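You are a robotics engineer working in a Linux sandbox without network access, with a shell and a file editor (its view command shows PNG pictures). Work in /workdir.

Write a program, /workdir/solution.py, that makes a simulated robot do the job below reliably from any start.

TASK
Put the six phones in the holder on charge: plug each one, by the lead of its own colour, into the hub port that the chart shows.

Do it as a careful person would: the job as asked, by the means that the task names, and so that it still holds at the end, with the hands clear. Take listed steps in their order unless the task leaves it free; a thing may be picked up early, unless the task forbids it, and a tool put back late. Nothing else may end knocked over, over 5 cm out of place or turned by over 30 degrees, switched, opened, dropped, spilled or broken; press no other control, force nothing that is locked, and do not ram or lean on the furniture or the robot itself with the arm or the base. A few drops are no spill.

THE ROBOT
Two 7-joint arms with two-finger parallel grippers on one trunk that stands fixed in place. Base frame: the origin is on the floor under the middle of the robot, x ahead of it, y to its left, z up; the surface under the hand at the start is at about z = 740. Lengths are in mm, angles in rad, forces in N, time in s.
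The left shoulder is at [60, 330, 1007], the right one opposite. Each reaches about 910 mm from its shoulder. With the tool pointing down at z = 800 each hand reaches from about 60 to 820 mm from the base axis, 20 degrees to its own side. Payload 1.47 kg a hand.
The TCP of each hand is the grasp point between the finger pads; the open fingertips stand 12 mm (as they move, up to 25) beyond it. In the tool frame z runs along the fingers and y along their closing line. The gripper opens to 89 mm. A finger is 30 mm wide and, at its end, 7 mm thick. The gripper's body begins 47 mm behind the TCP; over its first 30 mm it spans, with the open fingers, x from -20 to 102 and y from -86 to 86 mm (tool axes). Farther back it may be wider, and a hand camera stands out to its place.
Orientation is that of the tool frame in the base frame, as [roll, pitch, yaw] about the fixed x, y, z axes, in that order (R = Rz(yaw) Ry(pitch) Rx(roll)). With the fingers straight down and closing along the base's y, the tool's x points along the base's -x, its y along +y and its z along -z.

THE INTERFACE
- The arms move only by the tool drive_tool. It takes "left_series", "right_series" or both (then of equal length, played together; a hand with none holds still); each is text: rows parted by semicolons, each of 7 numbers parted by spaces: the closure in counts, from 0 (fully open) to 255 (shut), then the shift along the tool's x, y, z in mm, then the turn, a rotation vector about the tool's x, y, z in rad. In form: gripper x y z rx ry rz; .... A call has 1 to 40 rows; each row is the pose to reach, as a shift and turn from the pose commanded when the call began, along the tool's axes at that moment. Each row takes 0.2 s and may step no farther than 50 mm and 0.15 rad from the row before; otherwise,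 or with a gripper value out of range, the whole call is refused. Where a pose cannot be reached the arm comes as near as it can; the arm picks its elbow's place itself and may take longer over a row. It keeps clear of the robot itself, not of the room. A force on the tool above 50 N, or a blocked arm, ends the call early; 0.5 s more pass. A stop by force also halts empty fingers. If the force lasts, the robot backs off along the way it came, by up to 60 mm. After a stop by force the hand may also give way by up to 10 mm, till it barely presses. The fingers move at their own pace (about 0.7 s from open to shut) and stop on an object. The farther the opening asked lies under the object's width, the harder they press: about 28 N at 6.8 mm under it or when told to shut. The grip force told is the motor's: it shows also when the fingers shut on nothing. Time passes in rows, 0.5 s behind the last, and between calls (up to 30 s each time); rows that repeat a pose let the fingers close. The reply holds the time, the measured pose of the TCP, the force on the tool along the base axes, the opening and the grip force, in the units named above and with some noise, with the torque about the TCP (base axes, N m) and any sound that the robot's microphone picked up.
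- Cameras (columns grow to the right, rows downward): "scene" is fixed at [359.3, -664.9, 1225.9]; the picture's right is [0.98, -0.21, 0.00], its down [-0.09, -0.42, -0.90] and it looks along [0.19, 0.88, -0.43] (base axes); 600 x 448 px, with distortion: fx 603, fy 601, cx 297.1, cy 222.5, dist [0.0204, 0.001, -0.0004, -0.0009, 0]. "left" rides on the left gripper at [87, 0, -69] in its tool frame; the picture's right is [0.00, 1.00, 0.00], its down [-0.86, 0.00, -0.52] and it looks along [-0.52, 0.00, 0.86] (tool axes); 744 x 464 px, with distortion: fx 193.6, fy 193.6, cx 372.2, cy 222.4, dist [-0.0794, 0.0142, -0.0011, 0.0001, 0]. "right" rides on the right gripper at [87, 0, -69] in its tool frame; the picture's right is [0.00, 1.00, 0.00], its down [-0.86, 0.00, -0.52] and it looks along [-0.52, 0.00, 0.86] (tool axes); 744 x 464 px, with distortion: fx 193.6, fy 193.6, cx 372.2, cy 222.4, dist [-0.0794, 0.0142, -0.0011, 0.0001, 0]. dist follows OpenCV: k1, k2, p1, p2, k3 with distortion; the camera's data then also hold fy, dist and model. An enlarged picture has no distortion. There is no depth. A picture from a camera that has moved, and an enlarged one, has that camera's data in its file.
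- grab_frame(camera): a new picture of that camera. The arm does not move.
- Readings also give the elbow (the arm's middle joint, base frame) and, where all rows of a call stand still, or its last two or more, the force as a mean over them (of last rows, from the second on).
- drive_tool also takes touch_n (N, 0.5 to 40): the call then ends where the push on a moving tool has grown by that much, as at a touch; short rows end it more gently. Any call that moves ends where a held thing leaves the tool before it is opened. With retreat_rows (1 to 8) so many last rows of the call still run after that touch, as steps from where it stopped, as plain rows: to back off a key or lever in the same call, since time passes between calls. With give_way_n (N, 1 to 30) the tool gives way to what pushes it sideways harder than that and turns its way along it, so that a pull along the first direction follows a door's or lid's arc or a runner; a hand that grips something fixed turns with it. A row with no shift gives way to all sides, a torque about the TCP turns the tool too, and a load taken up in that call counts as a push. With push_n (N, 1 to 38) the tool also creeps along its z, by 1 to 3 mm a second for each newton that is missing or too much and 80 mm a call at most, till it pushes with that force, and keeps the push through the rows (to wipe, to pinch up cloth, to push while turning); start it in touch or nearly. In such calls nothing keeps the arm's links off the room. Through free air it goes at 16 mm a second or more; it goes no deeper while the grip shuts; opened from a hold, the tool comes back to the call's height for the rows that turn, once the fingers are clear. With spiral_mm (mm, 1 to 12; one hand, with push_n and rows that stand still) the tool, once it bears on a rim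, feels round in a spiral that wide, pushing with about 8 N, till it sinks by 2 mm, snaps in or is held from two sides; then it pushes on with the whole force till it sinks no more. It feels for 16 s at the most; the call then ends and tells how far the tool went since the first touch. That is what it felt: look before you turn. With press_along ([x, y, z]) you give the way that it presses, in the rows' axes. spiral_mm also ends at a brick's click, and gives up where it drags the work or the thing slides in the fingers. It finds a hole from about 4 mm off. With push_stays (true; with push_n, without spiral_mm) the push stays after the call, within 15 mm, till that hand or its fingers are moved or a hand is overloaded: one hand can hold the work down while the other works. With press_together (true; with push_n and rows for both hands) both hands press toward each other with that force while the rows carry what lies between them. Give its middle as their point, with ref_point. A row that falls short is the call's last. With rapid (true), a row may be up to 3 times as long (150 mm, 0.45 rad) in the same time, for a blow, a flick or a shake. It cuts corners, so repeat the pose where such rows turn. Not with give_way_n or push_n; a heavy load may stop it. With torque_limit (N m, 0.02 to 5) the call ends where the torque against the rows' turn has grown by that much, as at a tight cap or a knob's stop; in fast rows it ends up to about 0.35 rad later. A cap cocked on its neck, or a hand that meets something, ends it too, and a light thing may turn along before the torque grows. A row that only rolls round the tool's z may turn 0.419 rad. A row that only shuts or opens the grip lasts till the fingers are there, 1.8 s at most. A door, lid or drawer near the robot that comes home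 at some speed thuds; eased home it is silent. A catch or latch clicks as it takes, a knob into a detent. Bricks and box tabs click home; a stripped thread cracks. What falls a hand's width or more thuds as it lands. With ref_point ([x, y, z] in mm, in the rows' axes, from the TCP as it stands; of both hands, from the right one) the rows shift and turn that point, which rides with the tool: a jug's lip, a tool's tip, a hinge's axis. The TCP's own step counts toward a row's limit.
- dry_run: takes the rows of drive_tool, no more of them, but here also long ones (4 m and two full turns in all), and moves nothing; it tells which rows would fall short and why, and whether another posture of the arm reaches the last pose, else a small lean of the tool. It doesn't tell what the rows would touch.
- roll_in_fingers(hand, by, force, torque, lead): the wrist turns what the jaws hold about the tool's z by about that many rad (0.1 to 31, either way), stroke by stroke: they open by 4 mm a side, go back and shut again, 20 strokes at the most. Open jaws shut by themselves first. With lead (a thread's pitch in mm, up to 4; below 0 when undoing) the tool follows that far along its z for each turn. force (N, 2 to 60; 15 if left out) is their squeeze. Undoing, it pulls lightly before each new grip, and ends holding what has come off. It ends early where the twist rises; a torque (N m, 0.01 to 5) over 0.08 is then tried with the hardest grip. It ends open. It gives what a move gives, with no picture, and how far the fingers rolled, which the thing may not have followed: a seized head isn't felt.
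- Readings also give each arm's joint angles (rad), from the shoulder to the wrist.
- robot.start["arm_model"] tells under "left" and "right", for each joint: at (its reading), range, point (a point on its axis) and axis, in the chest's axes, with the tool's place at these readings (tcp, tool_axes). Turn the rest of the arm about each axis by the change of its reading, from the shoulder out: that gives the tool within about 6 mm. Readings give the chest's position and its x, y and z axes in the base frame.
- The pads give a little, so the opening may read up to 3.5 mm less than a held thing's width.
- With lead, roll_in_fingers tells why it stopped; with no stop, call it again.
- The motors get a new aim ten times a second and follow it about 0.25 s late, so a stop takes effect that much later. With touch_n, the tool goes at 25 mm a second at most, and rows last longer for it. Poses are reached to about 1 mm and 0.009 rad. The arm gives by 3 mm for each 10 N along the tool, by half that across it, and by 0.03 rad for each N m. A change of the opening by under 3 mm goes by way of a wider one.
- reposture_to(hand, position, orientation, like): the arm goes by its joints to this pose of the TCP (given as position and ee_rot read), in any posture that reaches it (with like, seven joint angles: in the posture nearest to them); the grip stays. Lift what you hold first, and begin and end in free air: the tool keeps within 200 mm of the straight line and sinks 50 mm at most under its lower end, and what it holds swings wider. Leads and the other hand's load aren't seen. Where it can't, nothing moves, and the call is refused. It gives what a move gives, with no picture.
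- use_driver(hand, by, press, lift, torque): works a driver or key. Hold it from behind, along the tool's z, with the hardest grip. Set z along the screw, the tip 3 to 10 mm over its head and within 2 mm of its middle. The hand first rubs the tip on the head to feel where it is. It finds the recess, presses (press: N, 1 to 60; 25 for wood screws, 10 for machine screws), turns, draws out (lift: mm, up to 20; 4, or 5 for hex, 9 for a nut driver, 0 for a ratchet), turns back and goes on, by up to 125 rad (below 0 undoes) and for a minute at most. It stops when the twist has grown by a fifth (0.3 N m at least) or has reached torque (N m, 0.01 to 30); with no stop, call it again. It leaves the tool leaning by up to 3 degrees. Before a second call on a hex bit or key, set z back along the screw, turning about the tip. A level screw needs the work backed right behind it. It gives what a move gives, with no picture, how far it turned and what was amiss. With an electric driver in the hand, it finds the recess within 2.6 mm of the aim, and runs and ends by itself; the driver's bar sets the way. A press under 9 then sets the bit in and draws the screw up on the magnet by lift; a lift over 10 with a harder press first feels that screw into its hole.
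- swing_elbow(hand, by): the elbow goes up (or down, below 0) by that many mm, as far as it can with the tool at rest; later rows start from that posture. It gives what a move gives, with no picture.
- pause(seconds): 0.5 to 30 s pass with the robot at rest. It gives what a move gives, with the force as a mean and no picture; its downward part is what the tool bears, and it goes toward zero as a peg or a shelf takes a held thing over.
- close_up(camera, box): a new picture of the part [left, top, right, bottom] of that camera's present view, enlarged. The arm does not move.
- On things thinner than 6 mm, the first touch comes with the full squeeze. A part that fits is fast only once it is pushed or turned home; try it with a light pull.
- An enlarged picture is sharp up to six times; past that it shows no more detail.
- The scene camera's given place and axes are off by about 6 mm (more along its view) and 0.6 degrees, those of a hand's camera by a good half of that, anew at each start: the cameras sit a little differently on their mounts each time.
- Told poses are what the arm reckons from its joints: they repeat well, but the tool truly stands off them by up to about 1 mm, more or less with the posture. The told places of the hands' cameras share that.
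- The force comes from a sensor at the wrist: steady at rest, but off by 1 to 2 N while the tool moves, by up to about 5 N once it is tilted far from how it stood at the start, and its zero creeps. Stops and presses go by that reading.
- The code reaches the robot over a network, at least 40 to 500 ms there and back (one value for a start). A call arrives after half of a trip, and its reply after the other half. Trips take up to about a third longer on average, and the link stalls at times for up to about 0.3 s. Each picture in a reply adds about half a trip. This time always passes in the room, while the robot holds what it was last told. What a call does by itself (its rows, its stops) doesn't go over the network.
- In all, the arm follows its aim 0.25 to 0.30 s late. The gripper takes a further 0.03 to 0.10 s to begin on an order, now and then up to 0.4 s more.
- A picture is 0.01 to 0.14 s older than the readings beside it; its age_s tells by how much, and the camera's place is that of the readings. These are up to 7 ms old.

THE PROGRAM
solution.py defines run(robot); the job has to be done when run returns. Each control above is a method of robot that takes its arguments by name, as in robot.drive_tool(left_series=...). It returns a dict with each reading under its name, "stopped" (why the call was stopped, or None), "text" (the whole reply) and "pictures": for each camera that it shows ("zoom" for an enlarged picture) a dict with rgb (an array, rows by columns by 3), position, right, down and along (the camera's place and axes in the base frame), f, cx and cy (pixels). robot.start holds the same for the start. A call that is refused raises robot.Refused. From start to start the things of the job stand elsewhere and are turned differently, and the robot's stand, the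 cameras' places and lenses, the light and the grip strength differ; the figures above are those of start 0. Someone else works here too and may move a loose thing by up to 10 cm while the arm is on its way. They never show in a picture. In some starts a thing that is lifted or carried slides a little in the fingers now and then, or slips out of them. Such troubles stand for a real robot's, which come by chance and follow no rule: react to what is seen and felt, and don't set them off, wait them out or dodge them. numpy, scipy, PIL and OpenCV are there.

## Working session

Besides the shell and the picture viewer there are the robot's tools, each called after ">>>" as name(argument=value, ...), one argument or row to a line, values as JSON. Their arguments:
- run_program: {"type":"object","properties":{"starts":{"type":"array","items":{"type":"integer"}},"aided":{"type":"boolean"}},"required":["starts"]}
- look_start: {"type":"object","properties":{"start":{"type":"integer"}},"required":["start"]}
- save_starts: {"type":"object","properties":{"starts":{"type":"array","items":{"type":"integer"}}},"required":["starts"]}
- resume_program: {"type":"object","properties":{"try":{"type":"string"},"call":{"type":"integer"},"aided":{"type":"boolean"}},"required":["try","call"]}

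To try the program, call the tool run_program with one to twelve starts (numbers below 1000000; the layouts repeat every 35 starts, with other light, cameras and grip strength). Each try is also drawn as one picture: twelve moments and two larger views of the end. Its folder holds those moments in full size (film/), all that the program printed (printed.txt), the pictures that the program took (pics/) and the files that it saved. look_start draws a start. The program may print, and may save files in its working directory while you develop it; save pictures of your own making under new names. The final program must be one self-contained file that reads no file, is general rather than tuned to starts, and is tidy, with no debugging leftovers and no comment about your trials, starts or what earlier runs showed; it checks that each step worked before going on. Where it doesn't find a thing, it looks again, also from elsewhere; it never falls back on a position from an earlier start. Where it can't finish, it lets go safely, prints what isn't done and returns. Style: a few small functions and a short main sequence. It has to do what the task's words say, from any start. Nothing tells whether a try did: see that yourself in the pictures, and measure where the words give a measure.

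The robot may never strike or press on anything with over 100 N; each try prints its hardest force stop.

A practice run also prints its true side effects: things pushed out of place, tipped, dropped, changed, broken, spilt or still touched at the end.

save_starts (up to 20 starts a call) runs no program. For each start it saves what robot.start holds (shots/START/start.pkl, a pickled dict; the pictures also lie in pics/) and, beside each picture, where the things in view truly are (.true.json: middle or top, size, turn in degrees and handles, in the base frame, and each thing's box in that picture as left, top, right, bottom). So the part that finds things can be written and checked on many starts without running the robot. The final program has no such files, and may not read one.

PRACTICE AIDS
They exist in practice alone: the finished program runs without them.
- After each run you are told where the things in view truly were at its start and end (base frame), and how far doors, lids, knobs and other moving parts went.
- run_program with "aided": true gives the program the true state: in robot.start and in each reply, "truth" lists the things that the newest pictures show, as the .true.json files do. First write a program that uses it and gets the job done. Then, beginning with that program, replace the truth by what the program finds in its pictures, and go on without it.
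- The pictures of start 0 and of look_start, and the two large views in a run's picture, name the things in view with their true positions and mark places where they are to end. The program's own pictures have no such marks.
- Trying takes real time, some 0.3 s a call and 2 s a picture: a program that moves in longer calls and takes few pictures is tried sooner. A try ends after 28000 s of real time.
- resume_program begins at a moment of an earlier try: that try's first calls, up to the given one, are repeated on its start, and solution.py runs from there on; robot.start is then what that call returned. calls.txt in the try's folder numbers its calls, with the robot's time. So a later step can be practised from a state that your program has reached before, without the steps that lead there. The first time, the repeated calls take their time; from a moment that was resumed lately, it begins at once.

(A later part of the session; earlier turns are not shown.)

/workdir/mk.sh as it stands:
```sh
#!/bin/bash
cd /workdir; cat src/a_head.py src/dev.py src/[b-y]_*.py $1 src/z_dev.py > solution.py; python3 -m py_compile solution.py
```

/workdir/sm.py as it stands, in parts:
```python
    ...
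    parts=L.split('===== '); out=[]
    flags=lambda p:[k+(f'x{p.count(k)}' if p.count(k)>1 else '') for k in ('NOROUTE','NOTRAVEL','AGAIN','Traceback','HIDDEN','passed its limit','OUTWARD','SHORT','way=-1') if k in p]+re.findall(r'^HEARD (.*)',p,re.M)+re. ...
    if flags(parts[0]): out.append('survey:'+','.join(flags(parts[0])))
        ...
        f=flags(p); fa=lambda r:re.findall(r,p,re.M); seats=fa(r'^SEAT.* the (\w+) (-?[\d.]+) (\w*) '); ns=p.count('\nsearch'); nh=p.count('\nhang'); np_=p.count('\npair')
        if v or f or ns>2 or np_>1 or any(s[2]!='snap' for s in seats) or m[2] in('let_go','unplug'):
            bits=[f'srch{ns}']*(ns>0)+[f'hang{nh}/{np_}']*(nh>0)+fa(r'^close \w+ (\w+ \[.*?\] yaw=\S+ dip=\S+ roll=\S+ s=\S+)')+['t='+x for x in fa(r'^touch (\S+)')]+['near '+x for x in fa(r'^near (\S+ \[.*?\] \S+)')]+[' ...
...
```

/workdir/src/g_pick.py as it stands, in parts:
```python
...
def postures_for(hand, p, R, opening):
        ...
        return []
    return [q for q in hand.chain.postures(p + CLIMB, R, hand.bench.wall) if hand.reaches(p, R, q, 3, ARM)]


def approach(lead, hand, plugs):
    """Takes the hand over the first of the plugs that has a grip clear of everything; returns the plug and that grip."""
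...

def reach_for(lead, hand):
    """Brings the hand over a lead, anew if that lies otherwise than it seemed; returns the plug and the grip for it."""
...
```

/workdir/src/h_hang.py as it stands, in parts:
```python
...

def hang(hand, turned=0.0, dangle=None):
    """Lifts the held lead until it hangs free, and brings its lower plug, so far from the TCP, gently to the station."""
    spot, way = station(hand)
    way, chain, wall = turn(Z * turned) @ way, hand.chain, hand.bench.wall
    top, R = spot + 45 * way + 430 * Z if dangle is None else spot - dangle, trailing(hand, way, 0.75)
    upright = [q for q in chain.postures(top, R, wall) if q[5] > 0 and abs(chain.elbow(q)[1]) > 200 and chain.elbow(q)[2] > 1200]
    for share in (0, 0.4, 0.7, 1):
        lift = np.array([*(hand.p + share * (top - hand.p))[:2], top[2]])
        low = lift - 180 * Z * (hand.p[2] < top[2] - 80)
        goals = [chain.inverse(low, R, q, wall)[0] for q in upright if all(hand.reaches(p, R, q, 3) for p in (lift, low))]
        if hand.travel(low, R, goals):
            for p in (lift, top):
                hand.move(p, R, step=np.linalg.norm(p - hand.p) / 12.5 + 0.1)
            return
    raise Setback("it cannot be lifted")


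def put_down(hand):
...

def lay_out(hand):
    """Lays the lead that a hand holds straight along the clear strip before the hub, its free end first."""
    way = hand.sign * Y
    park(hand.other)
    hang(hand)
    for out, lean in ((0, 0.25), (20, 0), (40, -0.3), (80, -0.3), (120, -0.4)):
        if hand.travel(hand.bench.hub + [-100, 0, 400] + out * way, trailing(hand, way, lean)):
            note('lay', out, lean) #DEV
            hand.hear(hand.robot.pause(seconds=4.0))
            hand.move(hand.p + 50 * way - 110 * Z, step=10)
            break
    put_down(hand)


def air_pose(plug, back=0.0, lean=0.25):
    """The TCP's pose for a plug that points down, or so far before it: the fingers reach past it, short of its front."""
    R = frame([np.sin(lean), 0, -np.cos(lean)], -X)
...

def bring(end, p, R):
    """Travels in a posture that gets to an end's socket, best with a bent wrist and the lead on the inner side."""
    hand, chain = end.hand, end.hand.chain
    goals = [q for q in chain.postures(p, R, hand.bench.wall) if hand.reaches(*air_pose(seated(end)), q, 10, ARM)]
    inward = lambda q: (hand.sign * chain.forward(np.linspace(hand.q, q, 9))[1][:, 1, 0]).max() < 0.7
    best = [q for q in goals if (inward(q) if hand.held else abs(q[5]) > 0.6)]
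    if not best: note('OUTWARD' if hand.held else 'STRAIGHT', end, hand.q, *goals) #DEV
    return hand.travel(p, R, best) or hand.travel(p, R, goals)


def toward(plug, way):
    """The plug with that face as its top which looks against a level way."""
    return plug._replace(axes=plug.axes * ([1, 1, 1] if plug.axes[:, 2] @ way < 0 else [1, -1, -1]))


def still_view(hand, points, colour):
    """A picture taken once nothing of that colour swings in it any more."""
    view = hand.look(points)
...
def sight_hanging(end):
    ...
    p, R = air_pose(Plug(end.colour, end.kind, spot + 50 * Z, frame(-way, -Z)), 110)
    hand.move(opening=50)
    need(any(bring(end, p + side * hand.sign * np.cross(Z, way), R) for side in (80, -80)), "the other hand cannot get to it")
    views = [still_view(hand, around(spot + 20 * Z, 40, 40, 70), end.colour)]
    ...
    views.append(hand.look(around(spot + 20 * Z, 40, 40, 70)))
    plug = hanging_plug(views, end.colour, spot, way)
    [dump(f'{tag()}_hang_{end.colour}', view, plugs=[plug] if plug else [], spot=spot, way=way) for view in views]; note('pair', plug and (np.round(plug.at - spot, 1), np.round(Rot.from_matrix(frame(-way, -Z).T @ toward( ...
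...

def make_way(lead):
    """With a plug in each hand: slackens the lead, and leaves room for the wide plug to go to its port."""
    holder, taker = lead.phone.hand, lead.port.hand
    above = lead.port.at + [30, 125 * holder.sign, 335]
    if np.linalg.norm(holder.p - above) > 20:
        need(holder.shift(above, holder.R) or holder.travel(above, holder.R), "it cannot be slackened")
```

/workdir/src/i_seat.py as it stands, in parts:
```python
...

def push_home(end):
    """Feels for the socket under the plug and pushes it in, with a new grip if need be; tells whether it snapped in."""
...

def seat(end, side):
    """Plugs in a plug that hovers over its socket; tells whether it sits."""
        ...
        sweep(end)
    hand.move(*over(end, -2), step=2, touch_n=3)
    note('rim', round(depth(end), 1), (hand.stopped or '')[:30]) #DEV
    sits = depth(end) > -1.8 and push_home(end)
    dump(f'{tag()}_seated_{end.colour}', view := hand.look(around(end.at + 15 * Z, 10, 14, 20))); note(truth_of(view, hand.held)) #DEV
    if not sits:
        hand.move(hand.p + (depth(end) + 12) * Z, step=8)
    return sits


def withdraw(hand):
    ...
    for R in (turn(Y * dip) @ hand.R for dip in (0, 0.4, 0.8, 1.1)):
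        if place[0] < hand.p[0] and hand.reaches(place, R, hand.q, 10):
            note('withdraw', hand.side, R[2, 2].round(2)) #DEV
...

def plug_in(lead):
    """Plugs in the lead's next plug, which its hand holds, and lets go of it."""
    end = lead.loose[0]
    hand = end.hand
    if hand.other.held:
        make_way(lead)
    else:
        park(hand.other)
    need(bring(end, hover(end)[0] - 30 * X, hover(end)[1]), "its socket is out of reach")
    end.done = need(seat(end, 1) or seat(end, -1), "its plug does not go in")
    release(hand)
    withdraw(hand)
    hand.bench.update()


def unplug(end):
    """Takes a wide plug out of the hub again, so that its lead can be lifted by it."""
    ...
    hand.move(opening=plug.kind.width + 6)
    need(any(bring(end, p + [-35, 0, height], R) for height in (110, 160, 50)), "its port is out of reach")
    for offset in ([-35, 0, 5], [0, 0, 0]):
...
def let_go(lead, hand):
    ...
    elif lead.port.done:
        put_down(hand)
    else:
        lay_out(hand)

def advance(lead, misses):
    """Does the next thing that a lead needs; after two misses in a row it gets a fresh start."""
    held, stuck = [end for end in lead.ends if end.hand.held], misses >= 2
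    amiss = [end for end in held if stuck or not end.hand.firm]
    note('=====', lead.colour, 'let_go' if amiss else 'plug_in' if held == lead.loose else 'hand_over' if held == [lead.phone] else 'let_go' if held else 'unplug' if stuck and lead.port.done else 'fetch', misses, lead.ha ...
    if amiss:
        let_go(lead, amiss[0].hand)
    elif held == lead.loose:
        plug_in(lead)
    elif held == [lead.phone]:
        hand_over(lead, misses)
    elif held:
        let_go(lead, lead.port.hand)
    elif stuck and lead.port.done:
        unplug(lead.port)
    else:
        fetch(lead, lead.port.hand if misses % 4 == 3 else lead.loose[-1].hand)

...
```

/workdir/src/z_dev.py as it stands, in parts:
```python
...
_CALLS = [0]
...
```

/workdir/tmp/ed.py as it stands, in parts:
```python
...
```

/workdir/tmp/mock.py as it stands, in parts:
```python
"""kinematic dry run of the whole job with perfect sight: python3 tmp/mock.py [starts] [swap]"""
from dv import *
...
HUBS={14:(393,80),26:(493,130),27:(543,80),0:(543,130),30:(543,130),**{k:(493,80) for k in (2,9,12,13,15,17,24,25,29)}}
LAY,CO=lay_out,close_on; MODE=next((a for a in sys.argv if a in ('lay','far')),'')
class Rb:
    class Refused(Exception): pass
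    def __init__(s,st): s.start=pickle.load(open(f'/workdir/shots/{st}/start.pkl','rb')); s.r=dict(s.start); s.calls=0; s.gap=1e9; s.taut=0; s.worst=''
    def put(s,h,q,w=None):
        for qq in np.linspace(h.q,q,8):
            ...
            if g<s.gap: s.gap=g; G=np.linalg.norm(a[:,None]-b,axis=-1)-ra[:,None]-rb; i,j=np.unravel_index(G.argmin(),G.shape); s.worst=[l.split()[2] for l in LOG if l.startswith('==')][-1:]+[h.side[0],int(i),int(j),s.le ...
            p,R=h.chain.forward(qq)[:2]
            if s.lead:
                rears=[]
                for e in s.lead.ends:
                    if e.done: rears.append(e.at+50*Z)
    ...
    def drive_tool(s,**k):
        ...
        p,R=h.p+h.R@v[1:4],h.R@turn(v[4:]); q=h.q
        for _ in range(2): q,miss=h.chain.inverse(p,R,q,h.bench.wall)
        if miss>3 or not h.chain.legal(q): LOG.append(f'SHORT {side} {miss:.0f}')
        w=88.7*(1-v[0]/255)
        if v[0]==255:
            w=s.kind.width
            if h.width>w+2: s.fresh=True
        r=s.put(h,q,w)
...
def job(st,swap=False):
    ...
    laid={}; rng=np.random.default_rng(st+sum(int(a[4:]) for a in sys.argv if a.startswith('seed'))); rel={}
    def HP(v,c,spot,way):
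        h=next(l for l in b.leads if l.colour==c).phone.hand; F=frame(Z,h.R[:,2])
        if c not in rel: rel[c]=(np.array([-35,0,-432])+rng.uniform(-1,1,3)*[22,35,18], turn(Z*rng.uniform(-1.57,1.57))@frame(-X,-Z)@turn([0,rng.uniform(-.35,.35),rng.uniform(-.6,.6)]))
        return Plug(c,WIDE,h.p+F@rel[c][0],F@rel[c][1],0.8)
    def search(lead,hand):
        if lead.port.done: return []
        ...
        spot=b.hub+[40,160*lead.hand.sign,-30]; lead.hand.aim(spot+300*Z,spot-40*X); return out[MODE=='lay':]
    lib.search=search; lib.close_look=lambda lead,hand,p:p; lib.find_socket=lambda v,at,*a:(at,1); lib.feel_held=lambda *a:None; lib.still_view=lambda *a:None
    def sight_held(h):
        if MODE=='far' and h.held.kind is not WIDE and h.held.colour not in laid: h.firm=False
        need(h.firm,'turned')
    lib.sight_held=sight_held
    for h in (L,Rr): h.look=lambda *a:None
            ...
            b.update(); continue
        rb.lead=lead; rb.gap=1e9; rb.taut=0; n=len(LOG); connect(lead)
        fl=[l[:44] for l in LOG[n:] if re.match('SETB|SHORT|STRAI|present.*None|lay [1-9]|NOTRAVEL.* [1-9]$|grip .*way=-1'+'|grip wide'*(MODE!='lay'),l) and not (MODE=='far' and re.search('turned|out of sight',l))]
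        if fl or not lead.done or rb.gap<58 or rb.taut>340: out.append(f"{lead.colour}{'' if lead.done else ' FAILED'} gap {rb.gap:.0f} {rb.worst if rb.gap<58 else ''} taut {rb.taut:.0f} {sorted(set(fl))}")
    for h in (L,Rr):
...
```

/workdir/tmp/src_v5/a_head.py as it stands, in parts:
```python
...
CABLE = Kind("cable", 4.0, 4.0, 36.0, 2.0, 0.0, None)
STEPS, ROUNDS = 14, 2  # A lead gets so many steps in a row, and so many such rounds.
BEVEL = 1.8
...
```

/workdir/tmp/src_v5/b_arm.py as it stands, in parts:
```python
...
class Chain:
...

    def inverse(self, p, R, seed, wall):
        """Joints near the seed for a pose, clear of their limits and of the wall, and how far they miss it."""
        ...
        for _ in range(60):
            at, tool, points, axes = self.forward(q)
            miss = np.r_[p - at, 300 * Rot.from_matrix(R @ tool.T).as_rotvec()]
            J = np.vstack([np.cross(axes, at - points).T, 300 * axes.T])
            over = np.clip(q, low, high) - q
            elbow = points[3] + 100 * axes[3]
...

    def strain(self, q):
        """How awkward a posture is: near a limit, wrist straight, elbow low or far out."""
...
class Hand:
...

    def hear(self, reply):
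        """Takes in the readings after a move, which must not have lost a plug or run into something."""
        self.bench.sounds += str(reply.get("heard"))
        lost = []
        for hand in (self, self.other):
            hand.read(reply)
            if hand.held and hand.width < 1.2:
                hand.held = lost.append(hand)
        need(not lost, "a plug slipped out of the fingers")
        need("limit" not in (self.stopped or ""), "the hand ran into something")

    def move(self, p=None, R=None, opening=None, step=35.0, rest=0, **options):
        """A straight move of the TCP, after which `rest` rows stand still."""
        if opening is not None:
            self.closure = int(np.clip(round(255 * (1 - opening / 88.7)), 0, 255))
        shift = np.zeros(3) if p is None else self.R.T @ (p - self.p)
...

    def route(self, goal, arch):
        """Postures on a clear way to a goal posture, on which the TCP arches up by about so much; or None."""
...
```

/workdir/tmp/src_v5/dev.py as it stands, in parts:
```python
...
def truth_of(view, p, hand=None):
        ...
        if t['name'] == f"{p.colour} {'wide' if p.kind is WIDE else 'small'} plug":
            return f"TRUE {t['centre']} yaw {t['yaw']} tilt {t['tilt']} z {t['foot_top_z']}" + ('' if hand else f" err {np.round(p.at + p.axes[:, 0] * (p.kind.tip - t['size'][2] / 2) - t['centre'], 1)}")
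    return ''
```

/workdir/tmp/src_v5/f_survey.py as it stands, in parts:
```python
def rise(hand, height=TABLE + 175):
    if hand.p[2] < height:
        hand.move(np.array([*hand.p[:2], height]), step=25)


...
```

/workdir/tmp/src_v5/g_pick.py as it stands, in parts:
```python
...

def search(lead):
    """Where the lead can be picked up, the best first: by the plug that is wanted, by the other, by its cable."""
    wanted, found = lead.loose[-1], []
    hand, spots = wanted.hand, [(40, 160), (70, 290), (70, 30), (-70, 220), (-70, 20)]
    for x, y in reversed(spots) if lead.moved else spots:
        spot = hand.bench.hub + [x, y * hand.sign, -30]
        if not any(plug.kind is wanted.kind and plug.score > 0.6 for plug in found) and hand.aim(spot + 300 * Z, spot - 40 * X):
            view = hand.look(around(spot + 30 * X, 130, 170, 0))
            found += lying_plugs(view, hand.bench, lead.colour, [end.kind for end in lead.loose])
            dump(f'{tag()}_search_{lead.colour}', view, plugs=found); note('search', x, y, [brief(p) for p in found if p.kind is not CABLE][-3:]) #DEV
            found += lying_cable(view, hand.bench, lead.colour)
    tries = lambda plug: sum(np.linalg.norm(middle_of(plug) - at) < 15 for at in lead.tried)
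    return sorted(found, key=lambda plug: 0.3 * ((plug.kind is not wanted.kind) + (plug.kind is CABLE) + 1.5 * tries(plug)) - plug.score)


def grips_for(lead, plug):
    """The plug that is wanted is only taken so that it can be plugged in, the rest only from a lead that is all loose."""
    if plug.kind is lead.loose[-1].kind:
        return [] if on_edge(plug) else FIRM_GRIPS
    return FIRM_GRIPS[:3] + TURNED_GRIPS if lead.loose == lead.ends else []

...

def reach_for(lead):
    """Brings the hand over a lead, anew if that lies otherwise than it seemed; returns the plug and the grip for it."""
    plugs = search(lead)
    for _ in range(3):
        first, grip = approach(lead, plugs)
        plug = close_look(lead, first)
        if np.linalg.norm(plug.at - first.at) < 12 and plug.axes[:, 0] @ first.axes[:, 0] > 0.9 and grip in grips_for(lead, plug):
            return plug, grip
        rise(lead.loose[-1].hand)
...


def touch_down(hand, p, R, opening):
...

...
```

```bash
cd /workdir; python3 lg.py 021_start45 459 1 q 2>/dev/null | tail -8; grep -n '=====' runs/021_start45/log.txt | sed -n '28,40p'; grep -n -B7 -m1 'cannot be slack' runs/021_start45/log.txt | cut -c1-250;  grep -n -B9 -m1 'cannot be slack' runs/021_start62/log.txt | cut -c1-250; sed -n '/^def make_way/,$p' tmp/src_v4a/h_hang.py
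```

```text
560:===== red hand_over 0 725.9 call 474
575:===== red plug_in 0 752.8 call 489
578:===== red plug_in 1 752.8 call 490
581:===== red let_go 2 752.8 call 491
584:===== red hand_over 0 755.4 call 493
598:===== red plug_in 0 770.3 call 507
601:===== red plug_in 1 770.3 call 508
620:===== red fetch 0 802.7 call 525
637:===== red hand_over 0 825.1 call 538
652:===== red plug_in 0 849.1 call 553
673:===== red plug_in 0 869.6 call 569
699:===== all inspect 0 900.0 call 590
570-  repo r t=749.7 rt=1437 p=[454.4 192.1 908.8] err=[-0.1  0.   0.3] [-0.  0.  0.] F=[0.2 0.1 0.1] w=49.9 q=[ 1.14  0.64  0.12  1.68 -1.51  1.24  2.12] [ 0.  0. -0. -0.  0.  0.  0.]  hardest press of base, trunk or arm so far: 62 N stops so far: 7
571-near 0.25 [ 0.36 -0.09  0.11] 0.67 TRUE [502.0, 188.0, 895.0] yaw -93.0 tilt 10 z [871.0, 919.0] err [ 0.4 -1.6 -0. ]
572-  move r t=751.3 rt=1441 p=[494.  187.2 904.4] err=[ 0.3 -0.7 -0.6] [ 0. -0. -0.] F=[0.1 0.3 0.1] w=49.9 q=[ 1.09  0.66  0.09  1.67 -1.59  1.15  2.14] {}  hardest press of base, trunk or arm so far: 62 N stops so far: 7
573-  move r t=752.8 rt=1443 p=[494.1 187.2 904.7] err=  F=[0.2 0.2 0.1] w=16.0 q=[ 1.09  0.65  0.09  1.68 -1.59  1.15  2.14] {}  hardest press of base, trunk or arm so far: 62 N stops so far: 7
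574-width 16.0
575-===== red plug_in 0 752.8 call 489
576-NOTRAVEL left [ 574.45  204.59 1109.97] [-0.76 -0.31  0.57 -0.24  0.95  0.19 -0.6   0.   -0.8 ] 0
577:SETBACK it cannot be slackened
819-  move l t=1197.7 rt=2038 p=[378.2 -90.4 902.8] err=[-0.7  0.  -0.5] [-0. -0.  0.] F=[-0.5 -0.9 -0.2] w=50.1 q=[ 1.17  0.19  0.08  2.42 -1.96  1.08  2.64] {} 
820-pair (array([37.7, 23.8, 37.9]), array([-0.07, -0.14,  0.31]), 0.83, 'TRUE [534.0, -92.0, 880.0] yaw -99.0 tilt 20 z [856.0, 905.0] err [ 1.2 -0.5  0.9]')
821-  repo l t=1200.4 rt=2043 p=[489.  -79.6 896.9] err=[-0.1  0.6 -0.3] [0. 0. 0.] F=[-0.3 -0.7 -0.2] w=50.1 q=[ 0.32  0.32  0.62  2.25 -2.2   0.86  2.8 ] [-0.    0.    0.01 -0.    0.    0.   -0.01] 
822-near 0.25 [-0.06 -0.15  0.31] 0.83 TRUE [534.0, -92.0, 880.0] yaw -99.0 tilt 20 z [856.0, 905.0] err [ 1.3 -0.6  0.8]
823-  move l t=1202.3 rt=2047 p=[527.7 -88.2 891.3] err=[-0.4 -0.1  0.1] [-0. -0. -0.] F=[-0.5 -1.  -0.3] w=50.1 q=[ 0.3   0.42  0.59  2.13 -2.25  0.81  2.75] {} 
824-  move l t=1203.9 rt=2049 p=[528.5 -88.2 891.4] err=  F=[-0.6 -0.8 -0.3] w=16.0 q=[ 0.3   0.42  0.59  2.13 -2.25  0.81  2.75] {} 
825-width 16.0
826-===== yellow plug_in 0 1203.9 call 669
827-NOTRAVEL right [ 575.16  -28.33 1109.81] [-0.77  0.25  0.59  0.2   0.97 -0.15 -0.6   0.   -0.8 ] 0
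828:SETBACK it cannot be slackened
def make_way(lead, holder):
    """With a plug in each hand: slackens the lead, and leaves room for the wide plug to go to its port."""
    taker = holder.other
    above = lead.port.at + [30, 125 * holder.sign, min(holder.p[2] - taker.p[2], 380) - 45]
    need(holder.shift(above, holder.R) or holder.travel(above, holder.R), "the lead cannot be slackened")
    if taker is lead.hand:
        need(taker.travel(lead.port.at + [-30, 230 * taker.sign, 170], frame(X - 0.25 * Z, Z)), "there is no room")
```

```bash
cd /workdir; cp -r src tmp/src_v51; export PYTHONPATH=$PYTHONPATH:/workdir:/workdir/tmp; cat > tmp/e1.py <<'EOF'
from ed import *
sub('b_arm.py','''    def inverse(self, p, R, seed, wall):''','''    def offset(self, q, p, R):
        """How far a posture misses a pose, how each joint moves the tool, and the joints' points and axes."""
        at, tool, points, axes = self.forward(q)
        miss = np.r_[p - at, 300 * Rot.from_matrix(R @ tool.T).as_rotvec()]
        return miss, np.vstack([np.cross(axes, at - points).T, 300 * axes.T]), points, axes

    def follow(self, q, p, R):
        """The postures that a straight move to a pose goes through, and how far the last one misses it."""
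        path = []
        for remaining in [*range(10, 0, -1), 1, 1]:
            miss, J, _, _ = self.offset(q, p, R)
            q = q + np.linalg.solve(J.T @ J + 30 * np.eye(7), J.T @ miss / remaining)
            path.append(q)
        return np.array(path), np.linalg.norm(miss)

    def inverse(self, p, R, seed, wall):''')
sub('b_arm.py','''            at, tool, points, axes = self.forward(q)
            miss = np.r_[p - at, 300 * Rot.from_matrix(R @ tool.T).as_rotvec()]
            J = np.vstack([np.cross(axes, at - points).T, 300 * axes.T])
            over''','''            miss, J, points, axes = self.offset(q, p, R)
            over''')
sub('b_arm.py','''    def strain(self, q):''','''    def outermost(self, q):
        """How far to the left the elbow's housing gets in some postures."""
        _, _, points, axes = self.forward(q)
        return np.max(points[3, ..., 1] + 100 * axes[3, ..., 1]) + 45

    def strain(self, q):''')
sub('b_arm.py','''        lost = []
        for hand in (self, self.other):
            hand.read(reply)
            if hand.held and hand.width < 1.2:
                hand.held = lost.append(hand)
        need(not lost, "a plug slipped out of the fingers")
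        need("limit" not in (self.stopped or ""), "the hand ran into something")
''','''        kept = [hand.keeps(reply) for hand in (self, self.other)]
        need(all(kept), "a plug slipped in the fingers")
        need(not any(word in (self.stopped or "") for word in ("limit", "blocked")), "the arm ran into something")
''')
sub('b_arm.py','''    def hear(self, reply):''','''    def keeps(self, reply):
        """Reads a reply, and tells whether what the hand held is still held as it was."""
        self.read(reply)
        if self.held and (self.width < 1.2 or self.firm and abs(self.width - self.held.kind.width) > 1.3):
            self.held, self.firm = self.held if self.width >= 1.2 else None, False
            return False
        return True

    def hear(self, reply):''')
sub('b_arm.py','''        if opening is not None:
            self.closure''','''        if p is not None:
            path, _ = self.chain.follow(self.q, p, self.R if R is None else R)
            need(self.chain.outermost(path) < max(self.bench.wall, self.chain.outermost(self.q) + 1), "the elbow has no room")
        if opening is not None:
            self.closure''')
sub('b_arm.py','''    def route(self, goal, arch):''','''    def glide(self, q, R, *places):
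        """The posture in which straight moves through some places end; None unless the arm stays clear on the way."""
        for p in places:
            path, miss = self.chain.follow(q, p, R)
            q = path[-1]
            if miss > 3 or not self.chain.legal(q) or self.room(path)[0, :, ARM].min() < 0:
                return None
        return q

    def route(self, goal, arch):''')
sub('f_survey.py','''    if hand.p[2] < height:
        hand.move(np.array([*hand.p[:2], height]), step=25)
''','''    place = np.array([*hand.p[:2], height])
    if hand.p[2] < height and (hand.glide(hand.q, hand.R, place) is not None or not hand.shift(place, hand.R)):
        hand.move(place, step=25)
''')
sub('g_pick.py','''    return [q for q in hand.chain.postures(p + CLIMB, R, hand.bench.wall) if hand.reaches(p, R, q, 3, ARM)]
''','''    return gliding(hand, p + CLIMB, R, lambda q: hand.glide(q, R, p) is not None)
''')
EOF
python3 tmp/e1.py; grep -n "firm" src/*.py
```

```text
src/b_arm.py:133:        self.held, self.firm = None, False  # The plug in the tool's frame, and whether it can be plugged in like that.
src/b_arm.py:150:        if self.held and (self.width < 1.2 or self.firm and abs(self.width - self.held.kind.width) > 1.3):
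src/b_arm.py:151:            self.held, self.firm = self.held if self.width >= 1.2 else None, False
src/g_pick.py:107:    hand.firm = -1.0 < hand.width - plug.kind.width < 0.6
src/g_pick.py:124:    hand.firm &= plug.kind is wanted.kind and hand is wanted.hand
src/i_seat.py:16:    hand.firm &= abs(hand.width - held.kind.width) < 1.3
src/i_seat.py:17:    need(hand.firm, "its plug has turned in the fingers")
src/i_seat.py:165:    amiss = [end for end in held if stuck or not end.hand.firm]
```

```bash
cd /workdir; export PYTHONPATH=$PYTHONPATH:/workdir:/workdir/tmp; cat > tmp/e2.py <<'EOF'
from ed import *
s=open('/workdir/src/b_arm.py').read()
i=s.index('    def glide(self'); j=s.index('    def route(self')
s=s[:i]+'''    def choices(self, p, R):
        """The postures for a pose, and those near the wall once more with the elbow farther in."""
        chain, wall = self.chain, self.bench.wall
        found = chain.postures(p, R, wall)
        return found + [chain.inverse(p, R, q, wall - 50)[0] for q in found if chain.outermost(q) > wall - 80]

    def glide(self, postures, R, *places):
        """Where straight moves through some places take those of the postures whose arm stays clear on the way."""
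        for p in places:
            paths = [self.chain.follow(q, p, R) for q in postures]
            postures = [path[-1] for path, miss in paths
                        if miss < 3 and self.chain.legal(path) and self.room(path)[0, :, ARM].min() > 0]
        return postures

'''+s[j:]
open('/workdir/src/b_arm.py','w').write(s)
sub('f_survey.py','''(hand.glide(hand.q, hand.R, place) is not None or not hand.shift(place, hand.R))''','''(hand.glide([hand.q], hand.R, place) or not hand.shift(place, hand.R))''')
sub('g_pick.py','''    return gliding(hand, p + CLIMB, R, lambda q: hand.glide(q, R, p) is not None)
''','''    return hand.glide(hand.choices(p, R), R, p + CLIMB)
''')
sub('i_seat.py','''    hand.firm &= abs(hand.width - held.kind.width) < 1.3
    need(hand.firm, "its plug has turned in the fingers")
''','')
sub('i_seat.py','''hand.reaches(place, R, hand.q, 10):''','''hand.reaches(place, R, hand.q, 10) and hand.glide([hand.q], R, place):''')

# --- picking: candidates for either hand
fn('g_pick.py','search','''
def search(lead):
    """Where and by which hand the lead can be picked up, the best first."""
    kinds, found = [end.kind for end in lead.loose], []
    tries = lambda plug: sum(np.linalg.norm(middle_of(plug) - at) < 15 for at in lead.tried)
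    wanted = lambda plug: plug.score > 0.6 and not tries(plug) and plug.kind in (kinds if lead.tried else kinds[-1:])
    spots = [(40, 160), (70, 290), (70, 30), (-70, 20), (-70, 220)]
    for x, y in spots[::-1] + [(-40, -170), (70, -170)] if lead.moved else spots:
        hand, spot = lead.hand if y > 0 else lead.hand.other, lead.hand.bench.hub + [x, y * lead.hand.sign, -30]
        if any(map(wanted, found)):
            break
        park(hand.other)
        if hand.aim(spot + 300 * Z, spot - 40 * X):
            view = hand.look(around(spot + 30 * X, 130, 170, 0))
            found += lying_plugs(view, hand.bench, lead.colour, kinds)
            dump(f'{tag()}_search_{lead.colour}', view, plugs=found); note('search', x, y, [brief(p) for p in found if p.kind is not CABLE][-3:]) #DEV
            found += lying_cable(view, hand.bench, lead.colour)
    cost = lambda end, plug: DETOURS[end.kind is WIDE][(kinds + [CABLE]).index(plug.kind) - 1] + 0.45 * tries(plug) - plug.score
    return sorted(itertools.product(lead.loose, found), key=lambda choice: cost(*choice))
''')
EOF
python3 tmp/e2.py; grep -n "def grips_for" -A60 src/g_pick.py | head -5
```

```text
28:def grips_for(lead, plug):
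29-    """The plug that is wanted is only taken so that it can be plugged in, the rest only from a lead that is all loose."""
30-    if plug.kind is lead.loose[-1].kind:
31-        return [] if on_edge(plug) else FIRM_GRIPS
32-    return FIRM_GRIPS[:3] + TURNED_GRIPS if lead.loose == lead.ends else []
```

```bash
cd /workdir; export PYTHONPATH=$PYTHONPATH:/workdir:/workdir/tmp; cat > tmp/e3.py <<'EOF'
from ed import *
sub('a_head.py','STEPS, ROUNDS = 14, 2','STEPS, ROUNDS = 20, 2')
sub('b_arm.py','''        kept = [hand.keeps(reply) for hand in (self, self.other)]
        need(all(kept), "a plug slipped in the fingers")
''','''        own, other = self.keeps(reply), self.other.keeps(reply)
        need(own and (other or self.held), "a plug slipped in the fingers")
''')
sub('g_pick.py','''def search(lead):''','''def detour(end, plug):
    """How much more work it makes if an end's hand picks the lead up by that plug or stretch of cable."""
    return 0.2 * (end.kind is WIDE) + 0.35 * ((plug.kind is not end.kind) + (plug.kind is CABLE))


def search(lead):''')
sub('g_pick.py','''    cost = lambda end, plug: DETOURS[end.kind is WIDE][(kinds + [CABLE]).index(plug.kind) - 1] + 0.45 * tries(plug) - plug.score
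    return sorted(itertools.product(lead.loose, found), key=lambda choice: cost(*choice))''','''    return sorted(itertools.product(lead.loose, found), key=lambda way: detour(*way) + 0.5 * tries(way[1]) - way[1].score)''')
sub('g_pick.py','''    """Where and by which hand the lead can be picked up, the best first."""''','''    """The ways to pick a lead up, the best first: the end whose hand does it, and a plug or a stretch of cable."""''')
fn('g_pick.py','grips_for','''
def grips_for(lead, end, plug):
    """An end's own plug is only taken so that it can be plugged in, the rest only from a lead that is all loose."""
    if plug.kind is end.kind:
        return [] if on_edge(plug) else FIRM_GRIPS
    return FIRM_GRIPS[:3] + TURNED_GRIPS if lead.loose == lead.ends else []
''')
fn('g_pick.py','approach','''
def approach(lead, ways):
    """Takes a hand over the lead in the first of the ways that has a grip clear of everything; returns it and that grip."""
    for end, plug in ways:
        lead.tried.append(middle_of(plug))
        for grip in grips_for(lead, end, plug):
            hand, (p, R) = end.hand, grip_pose(plug, grip)
            park(hand.other)
            if hand.travel(p + CLIMB, R, postures_for(hand, p, R, gap(plug))):
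                note('grip', hand.side, plug.kind.name, grip) #DEV
                hand.move(p + 45 * Z, R, step=30)
                return end, plug, grip
    raise Setback("it lies out of sight or out of reach")
''')
fn('g_pick.py','reach_for','''
def reach_for(lead):
    """Brings a hand over a lead, anew if that lies otherwise than it seemed; returns its end, the plug and the grip."""
    ways = search(lead)
    for _ in range(3):
        end, first, grip = approach(lead, ways)
        plug = close_look(lead, end.hand, first)
        if np.linalg.norm(plug.at - first.at) < 12 and plug.axes[:, 0] @ first.axes[:, 0] > 0.9 and grip in grips_for(lead, end, plug):
            return end, plug, grip
        rise(end.hand)
        ways = [(end, plug)] + [way for way in ways if way[1] is not first]
    raise Setback("it does not lie where it seemed to")
''')
fn('g_pick.py','fetch','''
def fetch(lead):
    """Picks a lead up from the table: by a plug that the same hand will plug in, else by whatever can be had."""
    for end in lead.loose:
        end.hand.move(opening=30)
    end, plug, grip = reach_for(lead)
    touch_down(end.hand, *grip_pose(plug, grip), gap(plug))
    close_on(end.hand, plug)
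    end.hand.firm &= plug.kind is end.kind
    lead.moved, lead.tried = True, []
    rise(end.hand, end.hand.p[2] + CLIMB[2])
''')
fn('h_hang.py','hang','''
def hang(hand, turned=0.0, dangle=None):
    """Lifts the held lead until it hangs free, and brings its lower plug, so far from the TCP, gently to the station."""
    spot, way = station(hand)
    way, elbow = turn(Z * turned) @ way, hand.chain.elbow
    top, R = spot + 45 * way + 430 * Z if dangle is None else spot - dangle, trailing(hand, way, 0.75)
    upright = [q for q in hand.choices(top, R) if q[5] > 0 and abs(elbow(q)[1]) > 200 and elbow(q)[2] > 1200]
    for share in (0, 0.4, 0.7, 1):
        lift = np.array([*(hand.p + share * (top - hand.p))[:2], top[2]])
        low = lift - 180 * Z * (hand.p[2] < top[2] - 80)
        if hand.travel(low, R, hand.glide(upright, R, lift, low)):
            if share: note('share', share) #DEV
            for p in (lift, top):
                hand.move(p, R, step=np.linalg.norm(p - hand.p) / 12.5 + 0.1)
            return
    raise Setback("it cannot be lifted")
''')
fn('h_hang.py','put_down','''
def put_down(hand, spot, way):
    """Lays what the hand holds on the table, with the lead trailing backward from a level way."""
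    R = trailing(hand, way, 0.25)
    if hand.travel(spot + CLIMB, R, hand.glide(hand.choices(spot, R), R, spot + CLIMB)):
        hand.move(spot + 10 * Z, step=20)
        hand.move(spot - 10 * Z, step=4, touch_n=3)
    else: note('DROP') #DEV
    release(hand)
    rise(hand)
''')
fn('h_hang.py','lay_out','''
def lay_out(hand):
    """Lays the lead that a hand holds along the clear strip before the hub, from the hand's side across the middle."""
    middle, way = hand.bench.hub * [1, 0.5, 1] - 100 * X, -hand.sign * Y
    park(hand.other)
    hang(hand)
    for out, lean in ((220, 0.25), (200, 0.5), (170, 0)):
        start, R = middle - out * way + 400 * Z, trailing(hand, way, lean)
        landed = start + 50 * way - 110 * Z
        if hand.travel(start, R, hand.glide(hand.choices(landed, R), R, start)):
            note('lay', 220 - out, lean) #DEV
            hand.hear(hand.robot.pause(seconds=4.0))
            hand.move(landed, step=10)
            break
    put_down(hand, middle + 70 * way, way)
''')
sub('h_hang.py','''    hand.move(opening=50)
    need(any(bring''','''    need(any(bring''')
sub('h_hang.py','hanging_plug(views, end.colour, spot, way)','hanging_plug(views, end.colour, end.kind, spot, way)')
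fn('h_hang.py','hand_over','''
def hand_over(end, misses):
    """Lets the lead hang by its other plug, turned otherwise after a miss, and takes this end's with its own hand."""
    holder = end.hand.other
    turned = -1.0 * holder.sign * misses
    end.hand.move(opening=50)
    park(end.hand)
    hang(holder, turned)
    for _ in range(3):
        plug, view = sight_hanging(end)
        lean = lean_for(end.hand, need(plug, "no plug hangs from it"))
        if lean:
            return take(end, plug, view, lean)
        turned = present(holder, plug, turned)
    raise Setback("its plug hangs out of reach")
''')
fn('h_hang.py','make_way','''
def make_way(lead):
    """With a plug in each hand: lowers the hand from which the lead hangs, and clears the way to the port."""
    near, port = lead.phone.hand, lead.port.at
    for hand in (near, near.other):
        if hand.held and (hand.R @ hand.held.axes[:, 0])[2] > 0:
            places = [port + [30, 125 * hand.sign, height] for height in (335, 365, 395, 425)]
            there = lambda p: np.linalg.norm(hand.p - p) < 20 or hand.shift(p, hand.R) or hand.travel(p, hand.R)
            need(any(map(there, places)), "it cannot be slackened")
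            need(hand is near or near.travel(port + [-30, 210 * near.sign, 190], frame(X - 0.25 * Z, Z)), "there is no room")
''')
fn('e_plug.py','hanging_plug','''
def hanging_plug(views, colour, kind, spot, way):
    """The plug that two views from along a level way show hanging about a spot; or None."""
    left, fits = np.cross(Z, way), []
    grid = sheet(spot + 20 * Z, 125, 110, 1.0, Z, left)
    for pair in itertools.product(*(list(itertools.islice(likely_places(view, grid, colour), 3)) for view in views)):
        middle, miss = crossing([(view.eye, place[0]) for view, place in zip(views, pair)])
        if miss < 4 and np.linalg.norm(middle - spot) < 150 and len(fits) < 12:
            down = (np.cos(pair[-1][1]) * Z + np.sin(pair[-1][1]) * left) * -np.sign(np.cos(pair[-1][1]))
            fits += [fit_plug(views, Plug(colour, kind, middle + 14 * down, frame(turn(down * roll) @ -way, down)), HANGING)
                     for roll in np.radians([0] if kind is ROUND else [0, 45, -45, 90])]
    return max((plug for plug in fits if plug.score > 0.4), key=lambda plug: plug.score, default=None)
''')
fn('h_hang.py','toward','''
def toward(plug, way):
    """The plug with that side as its top which looks against a level way."""
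    if plug.kind is ROUND:
        return plug._replace(axes=frame(np.cross(plug.axes[:, 0], np.cross(plug.axes[:, 0], way)), plug.axes[:, 0]))
    return plug._replace(axes=plug.axes * ([1, 1, 1] if plug.axes[:, 2] @ way < 0 else [1, -1, -1]))
''')
fn('i_seat.py','push_home','''
def push_home(end, snapped):
    """Feels for the socket under the plug and pushes it in, with a new grip if need be."""
    hand = end.hand
    hand.move(*over(end, -2), step=2, touch_n=3)
    note('rim', round(depth(end), 1), (hand.stopped or '')[:30]) #DEV
    if depth(end) > -1.8:
        hand.move(push_n=18, press_along=(hand.R.T @ -Z).tolist(), rest=2, spiral_mm=2.5)
        note('SEAT', end, round(depth(end), 1), 'snap' * snapped(), [v for k, v in hand.reply.items() if 'first touch' in k], (hand.stopped or '')[30:90]) #DEV
    if not snapped() and 3.5 < depth(end) < end.kind.tip + 16:
        regrip(hand, 4)
        note('AGAIN', hand.width) #DEV
        if not snapped():
            hand.move(push_n=24, press_along=(hand.R.T @ -Z).tolist(), rest=10)
    if snapped(): note('SNAPPED') #DEV
''')
sub('i_seat.py','''    hand.move(*over(end, -2), step=2, touch_n=3)
    note('rim', round(depth(end), 1), (hand.stopped or '')[:30]) #DEV
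    sits = depth(end) > -1.8 and push_home(end)
    dump(f'{tag()}_seated_{end.colour}', view := hand.look(around(end.at + 15 * Z, 10, 14, 20))); note(truth_of(view, hand.held)) #DEV
    if not sits:
        hand.move(hand.p + (depth(end) + 12) * Z, step=8)
    return sits
''','''    above, before = over(end, 12), len(hand.bench.sounds)
    snapped = lambda: "snap" in hand.bench.sounds[before:]
    attempt(push_home, end, snapped)
    dump(f'{tag()}_seated_{end.colour}', view := hand.look(around(end.at + 15 * Z, 10, 14, 20))); note(truth_of(view, end)) #DEV
    if not snapped():
        hand.move(*above, step=8)
        need(hand.firm, "a plug slipped in the fingers")
    return snapped()
''')
fn('i_seat.py','plug_in','''
def plug_in(lead):
    """Plugs in the lead's next plug, which its hand holds, and lets go of it."""
    end = lead.loose[0]
    hand, (p, R) = end.hand, hover(end)
    if hand.other.held:
        make_way(lead)
    else:
        park(hand.other)
    need(hand.firm and bring(end, p - 30 * X, R), "its socket is out of reach")
    make_way(lead)
    end.done = need(hand.firm and (seat(end, 1) or seat(end, -1)), "its plug does not go in")
    release(hand)
    withdraw(hand)
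    hand.bench.update()
''')
sub('i_seat.py','''        put_down(hand)
''','''        put_down(hand, hand.bench.hub + [-100, 290 * hand.sign, 0], hand.sign * Y)
''')
fn('i_seat.py','advance','''
def advance(lead, misses):
    """Does the next thing that a lead needs; after two misses in a row it gets a fresh start."""
    held = [end for end in lead.ends if end.hand.held]
    amiss = [end for end in held if misses >= 2 or not end.hand.firm]
    note('=====', lead.colour, 'let_go' if amiss else 'plug_in' if held == lead.loose else 'hand_over' if held == [lead.phone] else 'MIRROR' if held else 'unplug' if misses % 2 and lead.port.done else 'fetch', misses, lead.hand.reply['t'], 'call', _CALLS[0]) #DEV
    if amiss:
        let_go(lead, amiss[0].hand)
    elif held == lead.loose:
        plug_in(lead)
    elif held:
        hand_over(lead.port if lead.phone in held else lead.phone, misses)
    elif lead.port.done and misses % 2:
        unplug(lead.port)
    else:
        fetch(lead)
''')
sub('dev.py','''('' if hand else f" err''','''('' if hand or not hasattr(p, 'axes') else f" err''')
EOF
python3 tmp/e3.py && sed -i "s/m\[2\] in('let_go','unplug')/m[2] in('let_go','unplug','MIRROR')/; s/'way=-1')/'way=-1','DROP','leant')/" sm.py && ./mk.sh && echo ok
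```

```text
ok
```

```bash
cd /workdir; export PYTHONPATH=$PYTHONPATH:/workdir:/workdir/tmp; python3 - <<'EOF'
s=open('tmp/mock.py').read()
s=s.replace("if a in ('lay','far')","if a in ('lay','far','mirror','unplug','slip')")
s=s.replace("s.worst=''\n","s.worst=''; s.out=-1e9; s.where=''\n",1)
s=s.replace("""            p,R=h.chain.forward(qq)[:2]
""","""            p,R=h.chain.forward(qq)[:2]
            o=h.chain.outermost(qq)-h.bench.wall
            if o>s.out: s.out=o; s.where=[l.split()[2] for l in LOG if l.startswith('==')][-1:]
""",1)
s=s.replace("""        for _ in range(2): q,miss=h.chain.inverse(p,R,q,h.bench.wall)
        if miss>3 or not h.chain.legal(q): LOG.append(f'SHORT {side} {miss:.0f}')""","""        path,miss=h.chain.follow(q,p,R); q=path[-1]
        if miss>3 or not ((path>h.chain.range[:,0]+0.03)&(path<h.chain.range[:,1]-0.03)).all(): LOG.append(f'SHORT {side} {miss:.0f} '+[l.split()[2] for l in LOG if l.startswith('==')][-1]+str(q.round(1)))""")
s=s.replace("w=s.kind.width\n","w=(h.held.kind if h.held else s.kind).width\n")
s=s.replace("def HP(v,c,spot,way):\n        h=next(l for l in b.leads if l.colour==c).phone.hand;","def HP(v,c,kind,spot,way):\n        h=next(e for l in b.leads if l.colour==c for e in l.ends if e.kind is not kind).hand;")
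s=s.replace("return Plug(c,WIDE,h.p+F@rel[c][0]","return Plug(c,kind,h.p+F@rel[c][0]")
i=s.index("    def search(lead,hand):"); j=s.index("    lib.search=search")
s=s[:i]+'''    def search(lead):
        hand=lead.hand; out=[]
        if lead.port.done: return []
        if lead.colour in laid:
            sg=laid[lead.colour]; mid=b.hub*[1,.5,1]+[-100,0,-31]
            out=[Plug(lead.colour,lead.phone.kind,mid+[0,270*sg,0],turn(Z*(sg*np.pi/2+rng.uniform(-.3,.3))),0.8),Plug(lead.colour,WIDE,mid+[0,-85*sg,0],turn(Z*(-sg*np.pi/2)),0.8)]
            spot=b.hub+[-70,220*hand.sign,-30]; park(hand.other); hand.aim(spot+300*Z,spot-40*X); out=out[MODE=='mirror':]
            return sorted(itertools.product(lead.loose,out),key=lambda w:detour(*w))
        for nm,kind,dy in (('small',lead.phone.kind,-30),('wide',WIDE,0)):
            t=T.get(f'{lead.colour} {nm} plug') or dict(centre=T['purple charging lead']['centre']+np.array([120,dy,2]),yaw=-90)
            a=turn(Z*np.radians(t['yaw']+90)); out.append(Plug(lead.colour,kind,np.array(t['centre'])+13*a[:,0],a,0.8))
        spot=b.hub+[40,160*hand.sign,-30]; park(hand.other); hand.aim(spot+300*Z,spot-40*X)
        ways=sorted(itertools.product(lead.loose,out[MODE in ('lay','mirror','far'):]),key=lambda w:detour(*w))
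        return [w for w in ways if MODE not in ('lay','mirror') or w[0].hand is hand]
'''+s[j:]
i=s.index("    def sight_held(h):"); j=s.index("    lib.sight_held=")
s=s[:i]+'''    once=set()
    def sight_held(h):
        if MODE=='unplug' and h.held.kind is not WIDE and h.held.colour not in once: once.add(h.held.colour); h.firm=False
        if MODE=='slip' and h.held.kind is WIDE and h.held.colour not in once: once.add(h.held.colour); h.firm=False
        need(h.firm,'turned')
'''+s[j:]
s=s.replace("rb.taut=0; n=len(LOG)","rb.taut=0; rb.out=-1e9; n=len(LOG)")
s=s.replace("|grip .*way=-1'+'|grip wide'*(MODE!='lay'),l) and not (MODE=='far' and","|DROP|grip .*way=-1'+'|grip .* wide'*(MODE==''),l) and not (MODE in('unplug','slip') and")
s=s.replace("l[:44] for","l[:70] for").replace("or rb.taut>340:","or rb.taut>340 or rb.out>-5:").replace("taut {rb.taut:.0f} ","taut {rb.taut:.0f} out {rb.out:.0f}{rb.where if rb.out>-5 else ''} ")
open('tmp/mock.py','w').write(s)
EOF
(timeout 500 python3 tmp/mock.py 10 6 11 > tmp/m1.txt 2>&1 &) ; timeout 500 python3 tmp/mock.py 14 26 0 2 > tmp/m2.txt 2>&1; sleep 5; cat tmp/m1.txt tmp/m2.txt | cut -c1-300
```

```text
10 [543.  30.] calls 347
6 [543.  30.] calls 379
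11 [543.  30.] calls 357
14 [393.  80.] calls 347
    yellow gap 115  taut 294 out -26 ['SHORT left 0 plug_in[ 1.2  0.2 -0.   2.8 -2.   1.3  3. ]', 'SHORT left 0 plug_in[ 1.2  0.3 -0.   2.7 -2.   1.3  3. ]']
    red gap 98  taut 287 out -29 ['SHORT withdraw']
26 [493. 130.] calls 324
    yellow gap 65  taut 280 out -24 ['SHORT left 0 plug_in[ 1.5  0.3 -0.8  2.7 -2.3  1.   3.1]', 'SHORT left 0 plug_in[ 1.5  0.4 -0.7  2.7 -2.3  1.   3.2]', 'SHORT left 0 plug_in[ 1.5  0.4 -0.8  2.7 -2.3  1.   3.2]', 'SHORT left 0 plug_in[ 1.5  0.5 -0.7  2.6 -2.3  1.   3.2]', 'SHORT left 0 plug_in[ 
0 [543. 130.] calls 350
    red gap 73  taut 282 out -30 ['grip left wide Grip(way=1, lean=0.21, roll=0)']
2 [493.  80.] calls 329
```

```bash
cd /workdir; export PYTHONPATH=$PYTHONPATH:/workdir:/workdir/tmp; cat > tmp/e4.py <<'EOF'
from ed import *
fn('h_hang.py','bring','''
def bring(end, p, R):
    """Travels to a pose in a posture that gets to an end's socket as well, best with a bent wrist."""
    hand = end.hand
    goals = [q for q in hand.choices(p, R) if hand.reaches(*air_pose(seated(end)), q, 10, ARM)]
    if not [q for q in goals if abs(q[5]) > 0.6]: note('STRAIGHT', end, hand.q, *goals) #DEV
    return hand.travel(p, R, [q for q in goals if abs(q[5]) > 0.6]) or hand.travel(p, R, goals)
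''')
sub('i_seat.py','''def seat(end, side):''','''def carry(end):
    """Takes an end's plug to where it hovers, in a posture that gets down from there, best with the lead on the inner side."""
    hand, (p, R) = end.hand, hover(end)
    goals = hand.glide(hand.choices(over(end, -end.kind.tip)[0], R), R, p, p - 30 * X)
    inward = [q for q in goals if (hand.sign * hand.chain.forward(np.linspace(hand.q, q, 9))[1][:, 1, 0]).max() < 0.7]
    if not inward: note('OUTWARD', end, hand.q, *goals) #DEV
    return hand.travel(p - 30 * X, R, inward) or hand.travel(p - 30 * X, R, goals) or bring(end, p - 30 * X, R)


def seat(end, side):''')
sub('i_seat.py','''    hand, (p, R) = end.hand, hover(end)
    if hand.other.held:''','''    hand = end.hand
    if hand.other.held:''')
sub('i_seat.py','bring(end, p - 30 * X, R), "its socket','carry(end), "its socket')
EOF
python3 tmp/e4.py; sed -i "s/'SETB|SHORT|STRAI|/'SETB|SHORT|STRAI|OUTW|/" tmp/mock.py;  (timeout 550 python3 tmp/mock.py 10 14 26 > tmp/m1.txt 2>&1 &) ; timeout 550 python3 tmp/mock.py 10 0 mirror > tmp/m2.txt 2>&1; sleep 5; cat tmp/m1.txt tmp/m2.txt | cut -c1-400
```

```text
10 [543.  30.] calls 348
    yellow gap 129  taut 291 out -24 ["OUTWARD the yellow lead's plug for the phone [ 0.4  -0.1  -0.02  1.98 "]
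    green gap 137  taut 293 out -10 ["OUTWARD the green lead's plug for the phone [-0.84 -0.14  0.95  1.9   "]
    white gap 135  taut 295 out -23 ["OUTWARD the white lead's plug for the phone [ 0.04  0.12 -0.02  1.62  "]
    blue gap 137  taut 292 out -16 ["OUTWARD the blue lead's plug for the phone [-0.56 -0.26  0.53  2.06  0"]
14 [393.  80.] calls 348
    yellow gap 133  taut 294 out -29 ["OUTWARD the yellow lead's plug for the phone [ 0.44 -0.2  -0.02  1.99 "]
    blue gap 137  taut 292 out -17 ["OUTWARD the blue lead's plug for the phone [-0.04 -0.71 -0.11  2.43  0"]
    purple gap 135  taut 294 out -22 ["OUTWARD the purple lead's plug for the phone [ 0.39 -0.32 -0.11  2.1  "]
    red gap 135  taut 287 out -29 ["OUTWARD the red lead's plug for the phone [-0.12 -0.86  0.17  2.56  0.", 'SHORT withdraw']
26 [493. 130.] calls 328
    yellow gap 50 ['plug_in', 'l', 17, 1, False, [466.0, 22.0, 1028.0], [514.0, 11.0, 1087.0]] taut 294 out -26 []
    green gap 126  taut 294 out -72 ["OUTWARD the green lead's plug for the phone [-0.14 -0.    0.02  1.74  "]
    white gap 137  taut 290 out -68 ["OUTWARD the white lead's plug for the phone [-0.39 -0.41  0.77  2.17  "]
    blue gap 137  taut 292 out -73 ["OUTWARD the blue lead's plug for the phone [-0.13 -0.3  -0.12  2.11  0"]
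    purple gap 96  taut 290 out -68 ["OUTWARD the purple lead's plug for the phone [-0.38 -0.34  0.83  2.12 "]
10 [543.  30.] calls 512
    yellow gap 53 ['plug_in', 'l', 20, 20, True, [267.0, 32.0, 977.0], [257.0, -109.0, 957.0]] taut 344 out -24 []
    green gap 59  taut 345 out -18 []
    white gap 63  taut 359 out -24 ["OUTWARD the white lead's plug for the hub [-0.26 -0.14  0.66  2.    0.", 'SETBACK its plug hangs out of reach', 'present -0.0 -0.06 None', 'present -0.06 -0.12 None', 'present -0.12 -0.19 None']
    blue gap 57 ['plug_in', 'l', 17, 0, False, [526.0, 20.0, 1024.0], [579.0, 2.0, 1087.0]] taut 345 out -17 ['NOTRAVEL left [ 602.01  287.06 1080.  ] [-0.76 -0.31  0.57 -0.25  0.95']
    purple gap 60  taut 361 out -23 ["OUTWARD the purple lead's plug for the hub [-0.43 -0.16  0.7   1.99  0"]
0 [543. 130.] calls 1065
    yellow gap 89  taut 351 out -30 ["OUTWARD the yellow lead's plug for the hub [-0.84 -0.49  0.82  2.19  0", "OUTWARD the yellow lead's plug for the phone [-0.2   0.59  0.9   1.2  ", 'SETBACK its socket is out of reach']
    green FAILED gap 92  taut 0 out -28 ['SETBACK its plug hangs out of reach', 'present 0.0 1.63 None', 'present 1.0 1.63 None', 'present 1.63 1.63 None']
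    white gap 53 ['plug_in', 'l', 20, 20, True, [267.0, 30.0, 977.0], [256.0, -111.0, 957.0]] taut 343 out -30 []
    blue gap 24 ['plug_in', 'l', 17, 0, False, [551.0, 107.0, 1045.0], [579.0, 102.0, 1087.0]] taut 345 out -30 []
    purple FAILED gap 89  taut 0 out -29 ['SETBACK its plug hangs out of reach', 'present -0.0 -0.03 None', 'present -0.03 -0.03 None', 'present -1.0 -0.03 None']
    red gap 63  taut 345 out -74 []
```

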